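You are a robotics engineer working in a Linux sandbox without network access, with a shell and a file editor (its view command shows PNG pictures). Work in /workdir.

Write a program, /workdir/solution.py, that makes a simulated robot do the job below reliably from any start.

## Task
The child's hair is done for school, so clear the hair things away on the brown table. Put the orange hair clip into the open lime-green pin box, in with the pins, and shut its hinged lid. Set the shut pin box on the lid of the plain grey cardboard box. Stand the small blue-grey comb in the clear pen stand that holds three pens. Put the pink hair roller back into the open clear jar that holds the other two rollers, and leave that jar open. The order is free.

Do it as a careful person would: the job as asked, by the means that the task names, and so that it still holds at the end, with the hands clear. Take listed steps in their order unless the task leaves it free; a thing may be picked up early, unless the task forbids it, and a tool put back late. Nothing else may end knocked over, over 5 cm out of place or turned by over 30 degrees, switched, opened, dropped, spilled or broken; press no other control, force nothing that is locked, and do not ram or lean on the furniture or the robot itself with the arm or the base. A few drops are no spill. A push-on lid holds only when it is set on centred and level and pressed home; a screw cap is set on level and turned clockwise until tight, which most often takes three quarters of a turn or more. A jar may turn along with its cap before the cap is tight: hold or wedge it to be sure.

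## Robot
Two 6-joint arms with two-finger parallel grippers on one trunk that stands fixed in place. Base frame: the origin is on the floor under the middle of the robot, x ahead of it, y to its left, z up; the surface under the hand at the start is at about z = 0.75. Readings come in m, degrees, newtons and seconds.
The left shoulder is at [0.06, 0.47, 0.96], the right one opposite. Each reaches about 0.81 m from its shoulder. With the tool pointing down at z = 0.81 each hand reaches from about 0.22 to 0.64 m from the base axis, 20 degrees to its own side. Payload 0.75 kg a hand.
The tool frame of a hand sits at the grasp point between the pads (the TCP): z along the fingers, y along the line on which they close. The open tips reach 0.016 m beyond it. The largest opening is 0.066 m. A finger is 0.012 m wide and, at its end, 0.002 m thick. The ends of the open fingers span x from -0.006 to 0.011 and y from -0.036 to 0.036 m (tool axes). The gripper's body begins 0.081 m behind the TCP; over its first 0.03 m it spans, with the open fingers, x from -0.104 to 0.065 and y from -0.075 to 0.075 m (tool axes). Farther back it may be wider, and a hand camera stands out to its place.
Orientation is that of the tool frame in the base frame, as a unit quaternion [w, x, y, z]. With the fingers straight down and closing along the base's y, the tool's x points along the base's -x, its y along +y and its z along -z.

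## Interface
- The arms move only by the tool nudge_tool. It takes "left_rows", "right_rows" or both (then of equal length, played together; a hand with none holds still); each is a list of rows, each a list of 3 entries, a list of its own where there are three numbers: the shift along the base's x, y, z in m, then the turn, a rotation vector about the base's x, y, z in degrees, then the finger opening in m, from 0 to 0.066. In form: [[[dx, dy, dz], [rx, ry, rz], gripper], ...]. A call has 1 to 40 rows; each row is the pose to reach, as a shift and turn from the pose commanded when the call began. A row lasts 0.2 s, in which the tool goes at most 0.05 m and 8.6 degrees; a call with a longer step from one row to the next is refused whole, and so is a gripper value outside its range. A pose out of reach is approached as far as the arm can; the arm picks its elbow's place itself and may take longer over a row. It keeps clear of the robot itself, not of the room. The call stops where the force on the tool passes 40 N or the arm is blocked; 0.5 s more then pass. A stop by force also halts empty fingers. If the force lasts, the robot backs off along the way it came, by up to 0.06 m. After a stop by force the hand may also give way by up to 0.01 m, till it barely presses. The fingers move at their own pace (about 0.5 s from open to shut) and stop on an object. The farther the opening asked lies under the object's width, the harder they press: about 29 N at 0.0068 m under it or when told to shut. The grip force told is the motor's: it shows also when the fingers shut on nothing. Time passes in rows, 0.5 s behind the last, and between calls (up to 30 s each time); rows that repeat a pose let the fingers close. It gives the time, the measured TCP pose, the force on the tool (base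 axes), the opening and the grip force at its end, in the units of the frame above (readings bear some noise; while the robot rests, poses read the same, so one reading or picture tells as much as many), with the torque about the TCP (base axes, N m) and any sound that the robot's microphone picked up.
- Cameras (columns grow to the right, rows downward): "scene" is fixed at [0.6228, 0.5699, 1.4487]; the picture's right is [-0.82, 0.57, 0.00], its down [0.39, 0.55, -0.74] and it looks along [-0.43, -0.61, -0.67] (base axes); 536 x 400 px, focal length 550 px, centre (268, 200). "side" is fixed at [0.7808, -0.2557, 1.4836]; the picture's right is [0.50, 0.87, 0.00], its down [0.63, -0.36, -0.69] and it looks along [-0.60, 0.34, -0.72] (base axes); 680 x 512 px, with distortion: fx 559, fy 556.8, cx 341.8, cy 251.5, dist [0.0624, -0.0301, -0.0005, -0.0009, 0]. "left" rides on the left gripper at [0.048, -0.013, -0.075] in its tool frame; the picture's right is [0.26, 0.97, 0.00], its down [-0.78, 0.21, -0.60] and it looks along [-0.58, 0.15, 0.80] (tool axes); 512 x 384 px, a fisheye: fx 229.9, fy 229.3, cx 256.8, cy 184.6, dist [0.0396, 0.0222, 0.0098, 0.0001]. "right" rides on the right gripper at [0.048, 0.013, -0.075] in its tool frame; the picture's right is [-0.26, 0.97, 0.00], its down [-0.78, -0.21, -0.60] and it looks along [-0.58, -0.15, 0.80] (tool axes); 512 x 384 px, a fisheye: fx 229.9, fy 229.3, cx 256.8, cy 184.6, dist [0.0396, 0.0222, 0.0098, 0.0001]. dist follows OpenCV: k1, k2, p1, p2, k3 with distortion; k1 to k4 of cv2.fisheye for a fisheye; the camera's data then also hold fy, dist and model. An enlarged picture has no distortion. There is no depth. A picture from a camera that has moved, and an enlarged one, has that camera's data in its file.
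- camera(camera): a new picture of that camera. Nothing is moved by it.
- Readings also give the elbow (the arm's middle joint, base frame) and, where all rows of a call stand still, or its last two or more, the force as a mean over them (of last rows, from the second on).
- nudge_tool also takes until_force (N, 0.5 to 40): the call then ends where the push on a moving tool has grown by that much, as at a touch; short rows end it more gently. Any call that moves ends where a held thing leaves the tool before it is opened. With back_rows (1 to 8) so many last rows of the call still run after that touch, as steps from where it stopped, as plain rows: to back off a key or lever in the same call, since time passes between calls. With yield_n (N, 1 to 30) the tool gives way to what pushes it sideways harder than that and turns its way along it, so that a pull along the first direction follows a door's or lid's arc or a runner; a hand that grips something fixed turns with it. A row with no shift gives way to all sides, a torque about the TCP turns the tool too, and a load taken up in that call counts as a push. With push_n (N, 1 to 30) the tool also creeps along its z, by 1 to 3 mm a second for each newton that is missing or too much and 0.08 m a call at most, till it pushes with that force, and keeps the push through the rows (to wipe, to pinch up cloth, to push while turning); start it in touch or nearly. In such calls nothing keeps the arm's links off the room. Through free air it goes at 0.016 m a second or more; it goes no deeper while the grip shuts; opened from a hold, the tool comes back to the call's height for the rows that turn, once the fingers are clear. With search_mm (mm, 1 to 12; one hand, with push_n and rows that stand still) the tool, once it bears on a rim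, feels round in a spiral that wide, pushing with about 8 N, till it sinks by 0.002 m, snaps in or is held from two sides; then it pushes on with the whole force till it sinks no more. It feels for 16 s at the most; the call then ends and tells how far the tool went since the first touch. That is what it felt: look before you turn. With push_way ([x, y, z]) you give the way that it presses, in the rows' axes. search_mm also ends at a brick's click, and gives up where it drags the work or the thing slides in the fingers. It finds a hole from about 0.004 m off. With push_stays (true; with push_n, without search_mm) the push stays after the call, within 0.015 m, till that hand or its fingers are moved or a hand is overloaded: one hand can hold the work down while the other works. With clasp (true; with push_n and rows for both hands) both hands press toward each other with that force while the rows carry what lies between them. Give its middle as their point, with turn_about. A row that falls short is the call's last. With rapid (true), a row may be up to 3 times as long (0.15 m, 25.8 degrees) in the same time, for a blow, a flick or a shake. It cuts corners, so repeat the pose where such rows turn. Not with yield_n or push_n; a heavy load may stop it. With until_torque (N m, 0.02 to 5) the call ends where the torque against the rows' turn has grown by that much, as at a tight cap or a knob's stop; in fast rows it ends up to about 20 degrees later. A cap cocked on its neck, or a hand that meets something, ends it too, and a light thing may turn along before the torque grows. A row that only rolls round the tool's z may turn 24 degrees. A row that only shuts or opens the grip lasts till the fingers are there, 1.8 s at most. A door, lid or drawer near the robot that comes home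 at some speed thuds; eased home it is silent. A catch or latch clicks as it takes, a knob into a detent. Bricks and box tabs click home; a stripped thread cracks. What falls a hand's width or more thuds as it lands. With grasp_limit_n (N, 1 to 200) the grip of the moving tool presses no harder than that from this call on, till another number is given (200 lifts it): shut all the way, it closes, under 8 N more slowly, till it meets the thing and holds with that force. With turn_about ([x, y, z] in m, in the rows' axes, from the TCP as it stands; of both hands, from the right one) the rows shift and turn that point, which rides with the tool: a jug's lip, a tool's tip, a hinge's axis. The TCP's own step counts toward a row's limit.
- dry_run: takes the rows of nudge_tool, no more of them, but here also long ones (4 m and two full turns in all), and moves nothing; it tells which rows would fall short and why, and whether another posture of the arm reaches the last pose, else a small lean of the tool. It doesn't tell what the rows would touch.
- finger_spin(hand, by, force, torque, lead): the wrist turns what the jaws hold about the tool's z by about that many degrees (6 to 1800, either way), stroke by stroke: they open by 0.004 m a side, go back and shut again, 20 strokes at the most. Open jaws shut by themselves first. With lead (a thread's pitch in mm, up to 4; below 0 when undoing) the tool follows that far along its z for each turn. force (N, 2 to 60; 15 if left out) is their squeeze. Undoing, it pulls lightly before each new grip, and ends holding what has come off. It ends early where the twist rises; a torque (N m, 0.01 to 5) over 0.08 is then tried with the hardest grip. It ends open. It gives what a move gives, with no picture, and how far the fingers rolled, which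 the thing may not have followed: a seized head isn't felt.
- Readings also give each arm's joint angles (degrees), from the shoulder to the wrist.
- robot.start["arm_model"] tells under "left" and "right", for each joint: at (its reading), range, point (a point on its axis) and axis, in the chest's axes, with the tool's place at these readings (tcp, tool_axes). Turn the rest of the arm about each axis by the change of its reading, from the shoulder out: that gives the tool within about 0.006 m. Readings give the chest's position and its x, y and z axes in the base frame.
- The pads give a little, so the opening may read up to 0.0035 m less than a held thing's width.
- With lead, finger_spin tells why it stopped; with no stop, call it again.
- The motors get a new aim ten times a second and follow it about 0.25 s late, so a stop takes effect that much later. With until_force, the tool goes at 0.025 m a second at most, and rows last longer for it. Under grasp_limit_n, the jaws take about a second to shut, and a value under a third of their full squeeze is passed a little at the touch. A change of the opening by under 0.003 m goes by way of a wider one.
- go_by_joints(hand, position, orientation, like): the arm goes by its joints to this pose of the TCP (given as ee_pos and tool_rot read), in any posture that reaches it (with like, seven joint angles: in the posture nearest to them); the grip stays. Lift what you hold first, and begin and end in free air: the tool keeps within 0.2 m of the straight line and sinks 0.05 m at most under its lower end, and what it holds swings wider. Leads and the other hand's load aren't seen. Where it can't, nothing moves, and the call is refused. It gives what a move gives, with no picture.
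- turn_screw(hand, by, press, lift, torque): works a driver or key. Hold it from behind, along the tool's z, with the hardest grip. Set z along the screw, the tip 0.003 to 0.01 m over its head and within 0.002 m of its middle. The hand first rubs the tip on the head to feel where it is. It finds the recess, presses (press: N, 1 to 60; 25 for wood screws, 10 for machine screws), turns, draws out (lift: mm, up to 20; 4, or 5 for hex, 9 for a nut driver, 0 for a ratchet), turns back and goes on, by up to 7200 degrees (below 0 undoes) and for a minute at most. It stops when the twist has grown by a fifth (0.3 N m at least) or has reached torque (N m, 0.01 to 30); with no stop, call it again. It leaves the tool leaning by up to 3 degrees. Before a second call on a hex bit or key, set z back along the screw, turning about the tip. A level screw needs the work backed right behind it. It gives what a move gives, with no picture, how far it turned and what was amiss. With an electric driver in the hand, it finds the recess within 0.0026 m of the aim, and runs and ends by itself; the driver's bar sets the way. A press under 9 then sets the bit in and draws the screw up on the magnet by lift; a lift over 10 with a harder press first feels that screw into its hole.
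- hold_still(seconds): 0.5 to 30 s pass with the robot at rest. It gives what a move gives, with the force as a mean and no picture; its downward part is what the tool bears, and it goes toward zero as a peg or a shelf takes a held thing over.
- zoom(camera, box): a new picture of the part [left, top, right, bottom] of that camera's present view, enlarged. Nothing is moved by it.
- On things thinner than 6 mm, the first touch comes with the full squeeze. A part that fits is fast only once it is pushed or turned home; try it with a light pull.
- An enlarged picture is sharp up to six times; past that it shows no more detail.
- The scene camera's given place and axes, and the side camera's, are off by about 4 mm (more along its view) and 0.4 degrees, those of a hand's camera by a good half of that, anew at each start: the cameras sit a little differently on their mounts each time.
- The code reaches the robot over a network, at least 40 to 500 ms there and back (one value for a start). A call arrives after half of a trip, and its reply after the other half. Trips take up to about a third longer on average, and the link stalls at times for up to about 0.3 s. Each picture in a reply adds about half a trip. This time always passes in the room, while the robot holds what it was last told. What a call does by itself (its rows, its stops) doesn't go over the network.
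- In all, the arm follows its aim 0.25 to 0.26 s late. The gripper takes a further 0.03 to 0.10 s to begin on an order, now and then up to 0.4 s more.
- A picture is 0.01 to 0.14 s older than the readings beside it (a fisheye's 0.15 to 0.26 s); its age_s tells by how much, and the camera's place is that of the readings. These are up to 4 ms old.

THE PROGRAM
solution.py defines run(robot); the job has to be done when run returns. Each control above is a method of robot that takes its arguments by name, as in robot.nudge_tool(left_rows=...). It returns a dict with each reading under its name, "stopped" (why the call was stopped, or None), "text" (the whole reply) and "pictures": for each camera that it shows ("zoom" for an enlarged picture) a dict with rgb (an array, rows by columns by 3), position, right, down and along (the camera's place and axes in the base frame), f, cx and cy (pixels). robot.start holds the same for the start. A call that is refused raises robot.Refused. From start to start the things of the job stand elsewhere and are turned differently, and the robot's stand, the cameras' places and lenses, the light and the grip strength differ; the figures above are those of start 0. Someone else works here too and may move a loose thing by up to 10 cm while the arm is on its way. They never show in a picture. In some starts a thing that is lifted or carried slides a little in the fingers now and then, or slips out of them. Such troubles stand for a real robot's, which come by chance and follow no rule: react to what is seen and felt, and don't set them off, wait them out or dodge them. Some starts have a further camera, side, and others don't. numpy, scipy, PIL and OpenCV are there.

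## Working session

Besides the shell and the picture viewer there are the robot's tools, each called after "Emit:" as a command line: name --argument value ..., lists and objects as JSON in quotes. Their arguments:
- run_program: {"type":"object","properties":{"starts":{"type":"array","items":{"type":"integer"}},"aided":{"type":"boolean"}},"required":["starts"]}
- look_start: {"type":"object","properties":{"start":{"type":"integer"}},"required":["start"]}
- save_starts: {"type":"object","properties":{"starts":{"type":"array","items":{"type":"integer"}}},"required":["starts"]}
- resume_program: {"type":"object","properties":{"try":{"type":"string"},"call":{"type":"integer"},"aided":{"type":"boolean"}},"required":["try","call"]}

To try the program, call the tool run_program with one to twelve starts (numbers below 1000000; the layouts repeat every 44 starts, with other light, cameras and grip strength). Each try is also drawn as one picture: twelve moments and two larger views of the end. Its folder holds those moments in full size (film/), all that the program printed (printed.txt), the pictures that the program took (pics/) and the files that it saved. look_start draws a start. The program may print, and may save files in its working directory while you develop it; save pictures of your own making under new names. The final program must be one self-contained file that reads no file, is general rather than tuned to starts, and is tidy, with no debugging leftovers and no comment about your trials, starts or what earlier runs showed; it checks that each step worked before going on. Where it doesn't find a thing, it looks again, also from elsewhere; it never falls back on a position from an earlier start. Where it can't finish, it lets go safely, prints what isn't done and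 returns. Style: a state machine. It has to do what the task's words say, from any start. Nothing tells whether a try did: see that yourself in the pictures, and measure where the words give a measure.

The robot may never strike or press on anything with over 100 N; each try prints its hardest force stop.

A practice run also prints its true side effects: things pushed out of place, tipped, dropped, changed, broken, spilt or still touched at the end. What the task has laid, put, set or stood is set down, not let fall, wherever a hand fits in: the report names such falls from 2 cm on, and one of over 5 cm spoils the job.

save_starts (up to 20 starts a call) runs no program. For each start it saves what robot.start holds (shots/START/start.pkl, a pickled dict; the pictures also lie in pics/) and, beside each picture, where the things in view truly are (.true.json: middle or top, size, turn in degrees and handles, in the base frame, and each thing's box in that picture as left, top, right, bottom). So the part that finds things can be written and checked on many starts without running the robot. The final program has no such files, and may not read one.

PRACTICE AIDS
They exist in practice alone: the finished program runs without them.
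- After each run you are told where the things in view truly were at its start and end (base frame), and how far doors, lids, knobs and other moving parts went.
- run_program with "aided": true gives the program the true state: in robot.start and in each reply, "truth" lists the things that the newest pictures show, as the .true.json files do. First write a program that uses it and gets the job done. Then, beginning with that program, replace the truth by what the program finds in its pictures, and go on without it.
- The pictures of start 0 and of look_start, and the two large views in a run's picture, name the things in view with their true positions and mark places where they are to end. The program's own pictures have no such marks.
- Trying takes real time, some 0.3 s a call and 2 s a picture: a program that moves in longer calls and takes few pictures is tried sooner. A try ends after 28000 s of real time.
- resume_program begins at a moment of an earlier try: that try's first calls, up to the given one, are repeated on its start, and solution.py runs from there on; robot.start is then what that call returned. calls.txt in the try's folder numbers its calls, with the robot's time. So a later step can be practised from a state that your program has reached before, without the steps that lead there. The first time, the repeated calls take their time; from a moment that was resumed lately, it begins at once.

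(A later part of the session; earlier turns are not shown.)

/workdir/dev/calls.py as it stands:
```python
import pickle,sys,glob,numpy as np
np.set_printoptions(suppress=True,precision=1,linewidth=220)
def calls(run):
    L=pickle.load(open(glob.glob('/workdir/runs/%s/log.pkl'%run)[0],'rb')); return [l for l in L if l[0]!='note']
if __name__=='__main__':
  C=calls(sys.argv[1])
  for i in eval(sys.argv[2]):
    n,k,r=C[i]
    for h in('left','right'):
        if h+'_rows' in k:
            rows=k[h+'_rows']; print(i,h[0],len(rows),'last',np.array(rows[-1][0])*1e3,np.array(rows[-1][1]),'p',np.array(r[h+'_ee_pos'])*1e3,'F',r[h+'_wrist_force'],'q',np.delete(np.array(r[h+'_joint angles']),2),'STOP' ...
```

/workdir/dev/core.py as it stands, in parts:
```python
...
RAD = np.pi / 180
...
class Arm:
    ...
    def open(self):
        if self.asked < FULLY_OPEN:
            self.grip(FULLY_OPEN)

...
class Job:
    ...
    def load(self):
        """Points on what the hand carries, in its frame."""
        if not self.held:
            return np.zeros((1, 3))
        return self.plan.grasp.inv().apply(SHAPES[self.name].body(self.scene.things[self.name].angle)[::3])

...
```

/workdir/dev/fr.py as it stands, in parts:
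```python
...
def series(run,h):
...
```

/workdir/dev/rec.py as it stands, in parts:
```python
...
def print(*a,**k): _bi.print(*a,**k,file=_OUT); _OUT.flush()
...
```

```bash
cd /workdir/dev && cat > fr4.py <<'E'
from fr import *
import glob,pickle,os
if not os.path.exists('/tmp/fr.pkl'):
    A=[]
    for d in sorted(glob.glob('/workdir/runs/0[23][15]_start*')):
        run=d.split('/')[-1]
        if run[:3] not in('025','031'): continue
        for h in('left','right'):
            arm,S=series(run,h); A.append((run,h,S))
    pickle.dump(A,open('/tmp/fr.pkl','wb'))
A=pickle.load(open('/tmp/fr.pkl','rb'))
band=np.array([0.14, 1.05, 0.5, 0.15, 0.25, 0.15])
def ev(j,gain,b,big):
    E=[]
    for run,h,S in A:
        est=None
        for d in S:
            if d is None: est=None; continue
            p=np.diff(np.r_[d['a0'][j],d['path'][:,j]])/RAD
            if np.abs(p).max()<0.02: continue
            s=np.sign(p[np.abs(p)>0.02][-1]); L=(d['path'][-1,j]-d['q'][j]+d['droop'][j])/RAD-s*b
            if est is not None and d['n']<7: E.append(L-est)
            g=1 if est is None else big if d['n']>=7 else gain
            est=L if est is None else est+g*(L-est)
    E=np.abs(E); return np.sqrt(np.mean(np.minimum(E,1.2)**2)),np.percentile(E,97)
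for j in range(6):
    for b in band[j]*np.array([0.5,0.75,1,1.25]):
        print('j%d band %.2f'%(j,b),*['g%.2f/%.2f %.2f %.2f |'%(g,big,*ev(j,g,b,big)) for g,big in((1,1),(0.6,0.6),(0.35,0.35),(0.35,0.7),(0.15,0.15))])
E
python3 fr4.py
```

```text
j0 band 0.07 g1.00/1.00 0.15 0.33 | g0.60/0.60 0.14 0.32 | g0.35/0.35 0.15 0.32 | g0.35/0.70 0.14 0.30 | g0.15/0.15 0.17 0.38 |
j0 band 0.11 g1.00/1.00 0.13 0.30 | g0.60/0.60 0.13 0.28 | g0.35/0.35 0.14 0.29 | g0.35/0.70 0.13 0.28 | g0.15/0.15 0.16 0.38 |
j0 band 0.14 g1.00/1.00 0.13 0.30 | g0.60/0.60 0.12 0.27 | g0.35/0.35 0.13 0.30 | g0.35/0.70 0.12 0.28 | g0.15/0.15 0.16 0.40 |
j0 band 0.18 g1.00/1.00 0.15 0.33 | g0.60/0.60 0.13 0.30 | g0.35/0.35 0.14 0.33 | g0.35/0.70 0.13 0.30 | g0.15/0.15 0.17 0.42 |
j1 band 0.53 g1.00/1.00 0.54 1.88 | g0.60/0.60 0.58 1.81 | g0.35/0.35 0.63 1.71 | g0.35/0.70 0.61 1.74 | g0.15/0.15 0.68 1.51 |
j1 band 0.79 g1.00/1.00 0.46 1.39 | g0.60/0.60 0.48 1.30 | g0.35/0.35 0.50 1.23 | g0.35/0.70 0.49 1.24 | g0.15/0.15 0.51 1.11 |
j1 band 1.05 g1.00/1.00 0.33 0.89 | g0.60/0.60 0.33 0.86 | g0.35/0.35 0.33 0.83 | g0.35/0.70 0.33 0.79 | g0.15/0.15 0.34 0.78 |
j1 band 1.31 g1.00/1.00 0.26 0.62 | g0.60/0.60 0.25 0.63 | g0.35/0.35 0.26 0.59 | g0.35/0.70 0.26 0.61 | g0.15/0.15 0.28 0.64 |
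j2 band 0.25 g1.00/1.00 0.42 0.97 | g0.60/0.60 0.40 0.95 | g0.35/0.35 0.41 1.02 | g0.35/0.70 0.40 0.95 | g0.15/0.15 0.44 1.11 |
j2 band 0.38 g1.00/1.00 0.40 0.93 | g0.60/0.60 0.38 0.92 | g0.35/0.35 0.39 0.98 | g0.35/0.70 0.38 0.93 | g0.15/0.15 0.42 1.06 |
j2 band 0.50 g1.00/1.00 0.44 1.04 | g0.60/0.60 0.41 0.97 | g0.35/0.35 0.41 1.00 | g0.35/0.70 0.41 1.00 | g0.15/0.15 0.44 1.09 |
j2 band 0.62 g1.00/1.00 0.53 1.24 | g0.60/0.60 0.47 1.12 | g0.35/0.35 0.47 1.10 | g0.35/0.70 0.46 1.09 | g0.15/0.15 0.48 1.14 |
j3 band 0.07 g1.00/1.00 0.27 0.62 | g0.60/0.60 0.26 0.61 | g0.35/0.35 0.27 0.66 | g0.35/0.70 0.25 0.58 | g0.15/0.15 0.31 0.76 |
j3 band 0.11 g1.00/1.00 0.26 0.61 | g0.60/0.60 0.25 0.61 | g0.35/0.35 0.26 0.66 | g0.35/0.70 0.24 0.57 | g0.15/0.15 0.31 0.76 |
j3 band 0.15 g1.00/1.00 0.26 0.61 | g0.60/0.60 0.25 0.61 | g0.35/0.35 0.26 0.64 | g0.35/0.70 0.24 0.57 | g0.15/0.15 0.31 0.75 |
j3 band 0.19 g1.00/1.00 0.28 0.65 | g0.60/0.60 0.26 0.62 | g0.35/0.35 0.27 0.64 | g0.35/0.70 0.25 0.57 | g0.15/0.15 0.31 0.76 |
j4 band 0.12 g1.00/1.00 0.35 0.80 | g0.60/0.60 0.33 0.73 | g0.35/0.35 0.34 0.75 | g0.35/0.70 0.32 0.70 | g0.15/0.15 0.38 0.92 |
j4 band 0.19 g1.00/1.00 0.34 0.76 | g0.60/0.60 0.32 0.71 | g0.35/0.35 0.33 0.74 | g0.35/0.70 0.32 0.68 | g0.15/0.15 0.37 0.89 |
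j4 band 0.25 g1.00/1.00 0.35 0.79 | g0.60/0.60 0.32 0.71 | g0.35/0.35 0.33 0.76 | g0.35/0.70 0.32 0.70 | g0.15/0.15 0.37 0.91 |
j4 band 0.31 g1.00/1.00 0.36 0.80 | g0.60/0.60 0.34 0.75 | g0.35/0.35 0.35 0.80 | g0.35/0.70 0.33 0.74 | g0.15/0.15 0.38 0.90 |
j5 band 0.07 g1.00/1.00 0.31 0.74 | g0.60/0.60 0.29 0.68 | g0.35/0.35 0.30 0.70 | g0.35/0.70 0.29 0.66 | g0.15/0.15 0.33 0.79 |
j5 band 0.11 g1.00/1.00 0.31 0.72 | g0.60/0.60 0.29 0.67 | g0.35/0.35 0.29 0.68 | g0.35/0.70 0.28 0.65 | g0.15/0.15 0.33 0.77 |
j5 band 0.15 g1.00/1.00 0.30 0.73 | g0.60/0.60 0.28 0.66 | g0.35/0.35 0.29 0.66 | g0.35/0.70 0.28 0.64 | g0.15/0.15 0.32 0.75 |
j5 band 0.19 g1.00/1.00 0.31 0.71 | g0.60/0.60 0.28 0.65 | g0.35/0.35 0.29 0.66 | g0.35/0.70 0.28 0.63 | g0.15/0.15 0.32 0.75 |
```

```bash
cd /workdir; ls; wc -l src/*.py; ls runs | tail -12; cat src/80_job.py
```

```text
dev
pics
runs
shots
solution.py
src
start0
v
  116 src/10_base.py
  244 src/20_view.py
  291 src/30_arm.py
  142 src/40_things.py
  173 src/50_sight.py
  289 src/60_plan.py
  198 src/70_scene.py
  452 src/80_job.py
 1905 total
027_start24
028_start24
029_start24
030_start24
031_start1
031_start17
031_start18
031_start19
031_start24
031_start3
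031_start30
031_start38


# ---------------------------------------------------------------- the job

# Each step with the step that must be done before it, and its words.
STEPS = {"roller": (None, "put the roller into the jar"), "comb": (None, "stand the comb in the pen stand"),
         "clip": (None, "put the clip into the pin box"), "lid": ("clip", "shut the pin box"),
         "pin box": ("lid", "set the pin box on the grey box")}

# Where the left hand looks over the table from, as x, y and heading, in turn for each survey; the right one mirrors it.
LOOKOUTS = ([(0.25, 0.12, 0), (0.45, 0.27, -75)], [(0.36, 0.1, -35), (0.42, 0.2, 20)])
PARKED = (0.28, 0.47, 0)
EASY, MOST_TRIES, MOST_TROUBLES = 8.0, 14, 12
# An open lid swings back by this factor, and no harm done, if a finger brushes it.
LID_GIVE = 1.08

# What is in the hand: the opening that holds it, the model that it is watched by, and where in the hand that fits.
Held = namedtuple("Held", "opening shape look")


def lookout(arm, x, y, heading):
    side = np.sign(arm.shoulder[1])
    return Pose([x, side * y, 1.0], turn(2, side * heading * RAD) @ DOWNWARD)


class Job:
    """The state machine: each state is a method that gives the next state."""

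    def __init__(self, robot):
        self.robot, self.scene = robot, Scene()
        self.arms = [Arm(robot, name) for name in ("left", "right")]
        self.done, self.tries = set(), Counter()
        self.step = self.name = self.holder = self.plan = self.held = None
        self.scene.table.add(self.fixed_view(robot.start["pictures"]["scene"]))

    # Looking.

    def picture(self, camera):
        return self.robot.camera(camera=camera)["pictures"][camera]

    def fixed_view(self, picture):
        view = View(picture)
        for arm in self.arms:
            arm.hide_in(view)
        self.hide_load(view)
        return view

    def hide_load(self, view):
        if self.held:
            view.hide(self.arm.pose.apply((self.load()[:, None] + grid(*[[-0.002, 0.002]] * 3)).reshape(-1, 3)))

    def look(self):
        view = View(self.picture(self.arm.name))
        view.located = self.arm.locate(view, self.scene.table)
        return view

    def inspect(self, name):
        """Close views of a thing from two sides."""
        target, points = self.scene.pose(name).p * [1, 1, 0] + self.scene.body(name)[:, 2].max() * UP, self.scene.points()
        choices = {arm: [vantage(arm, target, 0.075, heading * RAD, points) for heading in (-60, 60)] for arm in self.arms}
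        self.use(min(self.arms, key=lambda arm: sum(c for c, _ in choices[arm]) - 0.5 * (arm is self.arm)))
        views = []
        for cost, hand in sorted(choices[self.arm], key=lambda c: norm(self.arm.joints_for(c[1]) - self.arm.q)):
            if np.isfinite(cost):
                self.travel(hand)
                self.arm.open()
                views.append(self.look())
        if not views:
            raise Trouble(f"no hand can look at the {name}")
        return views

    def peek(self, name, view):
        """Steps aside to where the fingers and their load hide least of the thing, and looks from there."""
        arm, body = self.arm, self.scene.body(name)[None]
        shifts = grid(*[np.arange(-0.09, 0.1, 0.03)] * 2, [0.01, 0.04])
        hands = arm.pose.shifted(shifts)
        shown = np.array([view.at(hand @ arm.lens_pose()).sample(view.cue(View.shown), body).mean() for hand in hands])
        joints = arm.joints_for(hands)
        able = (arm.slack(joints) > 0) & (clearance(hands, arm.opening, self.load(), self.obstacles()) > 0.015)
        if able.any():
            self.travel(hands[np.where(able, shown - 1.5 * norm(shifts) - 0.2 * strain(joints), -np.inf).argmax()])
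        view = self.look()
        self.hide_load(view)
        return view

    def has_moved(self, name, view):
        """Finds a thing again in this view, with the scene camera's help if need be; tells whether it was moved."""
        before = self.scene.pose(name)
        if not (self.scene.follow(name, [view]) or self.scene.follow(name, [view, self.fixed_view(self.picture("scene"))])):
            raise Trouble(f"the {name} is no longer where it was")
        step = before.step_to(self.scene.pose(name))
        return norm(step[:3]) > 0.005 or norm(step[3:]) > 6 * RAD

    def sight_load(self, view, spread):
        """Where in the hand the picture shows the load, if it may have slid by so much between the pads."""
        hand = self.arm.pose
        thing = hand @ self.held.look
        modes = pivoting(thing, hand, [0.002, 0.0004, 0.002], [1, 4, 1]) * spread
        seen = fit([view], self.held.shape, thing, modes, self.scene.things[self.name].angle)
        return seen._replace(pose=hand.inv() @ seen.pose)

    def check_hold(self, view):
        """Makes sure that the thing is still held, and tells whether it sits as it did; if not, notes how it sits now."""
        if abs(self.arm.opening - self.held.opening) > 0.004 or self.arm.opening < 0.001:
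            raise Trouble(f"the {self.name} has slipped")
        steady, *slid = (self.sight_load(view, spread) for spread in (0.15, 1, 3))
        seen = best_of(slid)
        if seen.quality < max(1.3 * steady.quality, CONVINCING[self.name]):
            return True
        self.plan = self.plan._replace(grasp=self.plan.grasp @ self.held.look @ seen.pose.inv())
        self.held = self.held._replace(look=seen.pose)
        return False

    # Moving.

    def load(self):
        """Points on what the hand carries, in its frame."""
        if not self.held:
            return np.zeros((1, 3))
        return self.plan.grasp.inv().apply(SHAPES[self.name].body(self.scene.things[self.name].angle)[::3])

    def obstacles(self):
        return self.scene.points(self.name if self.held else None)

    def travel(self, hand):
        self.arm.follow(route(self.arm, hand, self.load(), self.obstacles(), (3.5 if self.held else 5.5) * RAD))

    def park(self):
        if norm(self.arm.pose.p - lookout(self.arm, *PARKED).p) > 0.04:
            self.travel(lookout(self.arm, *PARKED))

    def use(self, arm):
        if arm is not self.arm:
            self.park()
            self.arm = arm

    def lower(self, hand, rise):
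        """Comes in along the rise in ever shorter moves, and backs out if something is in the way."""
        for left in (0.08, 0.06, 0.04, 0.024, 0.012, 0.004, 0):
            if left < norm(rise) - 0.006:
                goal = hand.shifted(left * unit(rise))
                self.arm.move(goal, 0.006)
                if (self.arm.pose.p - goal.p) @ unit(rise) > 0.008:
                    self.arm.move(hand.shifted(rise))
                    raise Trouble("something is in the hand's way")
        if self.arm.pose.p[2] > hand.p[2] + 0.0025:
            self.arm.move(hand, touching=True)

    def let_go(self, play, rise):
        """Opens the fingers by the play and draws back along the rise."""
        pose = self.arm.pose @ self.plan.grasp.inv()
        if not self.holder:
            pose = standing(*pose.apply(SHAPES[self.name].solids[0]).mean(0)[:2], self.plan.place.yaw)
        self.scene.things[self.name] = self.scene.things[self.name]._replace(pose=pose)
        width, self.held = self.held.opening, None
        self.arm.grip(width + 0.001 + play)
        self.arm.move(self.arm.pose.shifted(0.5 * rise), 0.004)
        self.arm.move(self.arm.pose.shifted(0.6 * rise))

    # Planning.

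    def places(self, name):
        pose, points = self.scene.pose(HOLDERS[name]), self.scene.points(name)
        if name == "roller":
            return places_in_jar(pose, points)
        if name == "comb":
            return places_in_stand(pose, points)
        if name == "clip":
            return places_in_box(pose, self.scene.pose(name), points)
        return places_on_grey_box(pose)

    def stopovers(self, name, arms, hands, costs):
        """Places on the table that these hand poses reach, the cheaper the easier it is to go on from there."""
        poses, own = self.scene.free_spots(name)
        own = own + 2 * norm(poses.p - self.scene.pose(name).p)
        onward, points = grasps_of(name, Sighting(standing(0, 0), 0.0, 1.0)), self.scene.points(name)
        placing = [placing_costs(arm, onward, self.places(name), points).min(1) for arm in self.arms]
        ahead = cost_by_pose(self.arms, onward.hands, onward.costs + np.array(placing), poses)
        best = np.argsort(own + np.minimum(ahead, 20) + cost_by_pose(arms, hands, costs, poses))[:24]
        ahead = [min((picking_costs(arm, onward, poses[i], points) + cost).min() for arm, cost in zip(self.arms, placing))
                 for i in best]
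        if name == "pin box" and not self.scene.latched:
            ahead = np.add(ahead, [self.plan_lid(poses[i]).cost for i in best])
        turns = ROLLER_TURNS if name == "roller" else Pose()[None]
        return varied(poses[best].shifted(0.0005 * UP), own[best] + np.minimum(ahead, 100), RISE, 0.009, turns)

    def plan_carrying(self, name, direct=True):
        """The best way to carry a thing: straight to its holder, or else to the table first; also gives that holder."""
        pose, others = self.scene.pose(name), self.scene.points(name)
        grasps, points = grasps_of(name, self.scene.things[name]), (np.vstack([others, self.scene.body(name, LID_GIVE)]), others)
        plan = best_plan(self.arms, grasps, pose, self.places(name), *points) if direct else NO_PLAN
        if plan.cost > EASY:
            picking = [picking_costs(arm, grasps, pose, points[0]) for arm in self.arms]
            stop = best_plan(self.arms, grasps, pose, self.stopovers(name, self.arms, grasps.hands, picking), *points)
            if stop.cost + 3 < min(plan.cost, 100):
                return stop._replace(cost=stop.cost + 3), None
        return plan, HOLDERS[name]

    def plan_lid(self, pose):
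        return plan_shutting(self.arms, self.scene.things["pin box"]._replace(pose=pose), self.scene.points("pin box", "clip"))

    def plan_step(self, step):
        """Gives the thing to handle next for this step, the plan, and the holder that it goes to."""
        if step in ("roller", "comb", "pin box"):
            return step, *self.plan_carrying(step)
        box, others = self.scene.pose("pin box"), self.scene.points("pin box", "clip", "roller")
        shut, shutting = grasps_of("pin box", Sighting(box, 0.0, 1.0)), self.plan_lid(box)
        choice = ("pin box", shutting, None) if step == "lid" else ("clip", *self.plan_carrying("clip"))
        hardest = max(choice[1].cost, shutting.cost, min(picking_costs(arm, shut, box, others).min() for arm in self.arms))
        if hardest < (np.inf if self.tries[step] else EASY):
            return choice
        nearer = ("pin box", *self.plan_carrying("pin box", direct=False))
        return nearer if nearer[1].cost < hardest + 2 else choice

    def plan_placing(self):
        """Chooses the place anew for the grip as it is, on the table if the holder is out of reach; gives the play there."""
        arm, grasp, hands = self.arm, self.plan.grasp, self.plan.grasp[None]
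        grasps = Grasps(hands, np.zeros(1), None, self.held.opening + 0.001)
        while True:
            places = self.places(self.name) if self.holder else self.stopovers(self.name, [arm], hands, [np.zeros(1)])
            swing = np.abs(arm.joints_for(places.poses @ grasp) - arm.joints_for(self.plan.place @ grasp)).max(-1)
            costs = placing_costs(arm, grasps, places, self.obstacles())[0] + np.minimum(swing, 1.5)
            if np.isfinite(costs).any():
                self.plan = self.plan._replace(place=places.poses[costs.argmin()], rise=places.rises[costs.argmin()])
                return places.play
            if not self.holder:
                raise Trouble(f"there is no place to set the {self.name} down")
            self.holder = None

    def above_place(self):
        return (self.plan.place @ self.plan.grasp).shifted(self.plan.rise)

    # The states.

    def survey(self):
        """Looks over the whole table, from other places each time, and finds the things."""
        scene = self.scene
        self.tries["survey"] += 1
        for self.arm in sorted(self.arms, key=lambda arm: arm is not self.arm):
            self.park()
        views = [self.fixed_view(self.picture("scene"))]
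        scene.table.add(views[0])
        for self.arm in self.arms[::-1]:
            self.arm.open()
            own = []
            for spot in LOOKOUTS[(self.tries["survey"] - 1) % len(LOOKOUTS)] + [PARKED]:
                self.travel(lookout(self.arm, *spot))
                own.append(self.look())
                if own[-1].located:
                    scene.table.add(own[-1])
                    views.append(own[-1])
            if self.tries["survey"] == 1:
                self.arm.find_fingertips(own)
            if not any(view.located for view in own):
                raise Trouble(f"the {self.arm.name} hand's pictures don't match the table")
        for name in CONVINCING:
            if name not in self.done and not (name in scene.things and scene.follow(name, views)):
                scene.contents.pop(name, None)
                scene.find(name, views)
        if "pin box" in scene.things and scene.things["pin box"].angle > AJAR:
            self.done.discard("lid")
        scene.map_clutter(views)
        if "stand" in scene.things and "stand" not in scene.contents:
            scene.study_stand(views)
            close = self.inspect("stand")
            scene.follow("stand", views + close)
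            scene.study_stand(views + close)
        if "jar" in scene.things and "roller" not in self.done and scene.study_jar(views) != 2:
            scene.study_jar(self.inspect("jar"))
        for name, holder in HOLDERS.items():
            if self.tries[name] and name not in self.done and holder in scene.things and not scene.is_apart(name):
                self.check_stowed(name)
        return self.choose

    def choose(self):
        """Takes the first open step that is easy, or else the least hard."""
        steps = [step for step, (before, _) in STEPS.items()
                 if step not in self.done and before in self.done | {None} and self.tries[step] < MOST_TRIES]
        choices = []
        for step in steps:
            needed = {"pin box"} if step == "lid" else {step, HOLDERS[step]}
            if needed <= set(self.scene.things):
                choices.append((step, *self.plan_step(step)))
                if choices[-1][2].cost < 2 * EASY:
                    break
        choices = [choice for choice in choices if np.isfinite(choice[2].cost)]
        if not choices:
            if steps:
                raise Trouble("no way is seen to " + " or to ".join(STEPS[step][1] for step in steps))
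            return self.finish
        self.step, self.name, self.plan, self.holder = min(choices, key=lambda choice: choice[2].cost)
        self.tries[self.step] += 1
        self.use(self.plan.arm)
        return self.shut if self.plan.grasp is None else self.pick

    def pick(self):
        """Comes down on the thing, looking twice on the way, and takes it."""
        arm, name, scene = self.arm, self.name, self.scene
        grasps = grasps_of(name, scene.things[name])

        def hand():
            return scene.pose(name) @ self.plan.grasp

        above = hand().shifted(RISE)
        hovers = above.shifted(np.array([-above.R[:, 2], UP, 0.5 * UP, 0 * UP]) * STAND_OFF)
        joints = arm.joints_for(hovers)
        able = ((arm.slack(joints) > 0) & (np.abs(joints - joints[-1]).max(-1) < 1)
                & (hand_gap(hovers, FULLY_OPEN, scene.points()) > 0.012))
        arm.grip(FULLY_OPEN if able.any() else grasps.opening)
        self.travel(hovers[able.argmax() if able.any() else -1])
        if self.has_moved(name, self.look()):
            return self.choose
        arm.grip(grasps.opening)
        arm.move(hand().shifted(RISE + 0.015 * UP))
        arm.move(hand().shifted(RISE), 0.006)
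        if self.has_moved(name, self.look()):
            arm.follow(arm.raised(arm.q, 0.03))
            return self.choose
        self.lower(hand(), RISE)
        if hand().p[2] < TABLE + 0.004:
            arm.move(hand().shifted(-0.003 * UP), touching=True)
        if arm.pose.p[2] > hand().p[2] + 0.005:
            raise Trouble(f"the fingers don't get down to the {name}")
        arm.grip(0, FIRST_TOUCH)
        width = arm.grip(0)
        if not max(0.6 * grasps.width - 0.002, 0.0008) < width < grasps.width + 0.005:
            arm.grip(grasps.opening)
            raise Trouble(f"the fingers did not close on the {name}")
        view = self.look()
        seen = scene.refit(name, [view], scene.things[name], 0.6)
        if seen.quality > CONVINCING[name]:
            scene.things[name] = seen
        self.plan = self.plan._replace(grasp=scene.pose(name).inv() @ arm.pose)
        self.held = Held(width, shape_of(name, scene.pose(name)), self.plan.grasp.inv())
        self.held = self.held._replace(look=self.sight_load(view, 1).pose)
        self.tries["holding"] = 0
        arm.move(arm.pose.shifted(RISE), 0.006)
        return self.deliver

    def deliver(self):
        """Carries the thing above its place, looks until all is as planned, lowers it and lets go."""
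        arm, scene, just_seen = self.arm, self.scene, False
        self.check_hold(self.look())
        play = self.plan_placing()
        for _ in range(8):
            if norm(arm.pose.step_to(self.above_place()) * [1, 1, 1, 0.1, 0.1, 0.1]) > 0.02:
                self.travel(self.above_place().shifted(0.012 * UP))
            arm.move(self.above_place(), 0.006)
            view = self.look()
            steady = self.check_hold(view)
            self.hide_load(view)
            if self.holder and not scene.confirm(self.holder, view) and not just_seen:
                view, steady = self.peek(self.holder, view), False
                just_seen = not self.has_moved(self.holder, view)
                if self.holder == "jar":
                    scene.study_jar([view])
            if self.holder or not steady:
                play = self.plan_placing()
            if steady and norm(arm.pose.step_to(self.above_place()) * [1, 1, 0.5, 0.05, 0.05, 0.05]) < 0.005:
                break
        else:
            raise Trouble(f"the {self.name} can't be lined up with its place")
        self.lower(self.plan.place @ self.plan.grasp, self.plan.rise)
        if self.holder == "grey box" and not arm.touch_down(0.014):
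            raise Trouble("the grey box is not felt under the pin box")
        self.let_go(play, self.plan.rise)
        return self.verify

    def shut(self):
        """Swings the lid over with the closed fingertips, so slowly that the box stays put, and presses it home."""
        arm = self.arm
        arm.open()
        self.travel(self.plan.place.shifted(2 * RISE))
        if self.has_moved("pin box", self.look()):
            return self.choose
        box = self.scene.things["pin box"]
        sweep = Pose(box.pose.apply(lid_sweep(box.angle)), self.plan.place.R)
        arm.grip(0.002)
        self.lower(sweep[0], 2 * RISE)
        arm.clicked = False
        arm.follow(arm.joints_for(sweep[1:-4]))
        for depth in (-0.002, 0.003, 0.007, 0.012, 0.018):
            if not arm.clicked:
                arm.move(sweep[-1].shifted(-depth * UP), 0.003, touching=True)
        arm.move(sweep[-1].shifted(RISE))
        self.scene.things["pin box"] = box._replace(angle=0.0)
        return self.verify

    def check_stowed(self, name):
        views = self.inspect(HOLDERS[name])
        if name != "pin box":
            self.scene.follow(HOLDERS[name], views)
        if self.scene.is_stowed(name, views):
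            self.done.add(name)
            self.scene.stow(name)
        elif name in ("roller", "comb"):
            self.scene.things.pop(name, None)
        return name in self.done

    def verify(self):
        """Looks whether the thing just handled is as it should be."""
        if self.holder:
            if not self.check_stowed(self.name):
                raise Trouble(f"the {self.name} is not seen in its place")
        elif not self.scene.follow(self.name, self.inspect(self.name)):
            raise Trouble(f"the {self.name} is not where it was left")
        elif self.plan.grasp is None and self.scene.things["pin box"].angle < AJAR:
            self.scene.latched = self.arm.clicked or self.tries["lid"] > 2
            if self.scene.latched:
                self.scene.things["pin box"] = self.scene.things["pin box"]._replace(angle=0.0)
                self.done.add("lid")
        return self.choose

    def recover(self):
        """With a load, tries its holder once more and then the table; with none, starts again from a fresh look."""
        self.tries["trouble"] += 1
        if self.held and self.arm.grip(0) < max(0.4 * self.held.opening, 0.001):
            self.held = None
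        if not self.held:
            self.arm.follow(self.arm.raised(self.arm.q, 0.04))
            return self.survey if self.tries["trouble"] < MOST_TROUBLES else self.finish
        self.tries["holding"] += 1
        self.held = self.held._replace(opening=self.arm.opening)
        if self.tries["holding"] > 1:
            self.holder = None
        return self.deliver if self.tries["holding"] < 4 else self.set_down

    def set_down(self):
        """The last resort: lowers the load straight down until it rests on something."""
        try:
            self.arm.touch_down(self.arm.pose.p[2] - TABLE)
        finally:
            self.let_go(0.009, RISE)
        return self.survey

    def finish(self):
        self.park()


def run(robot):
    job = Job(robot)
    state = job.survey
    while state and job.tries["trouble"] < 2 * MOST_TROUBLES:
        try:
            state = state()
        except (Trouble, robot.Refused) as trouble:
            print(f"Trouble: {trouble}")
            state = job.recover
    for step, (_, words) in STEPS.items():
        if step not in job.done:
            print(f"Not done: {words}")
```

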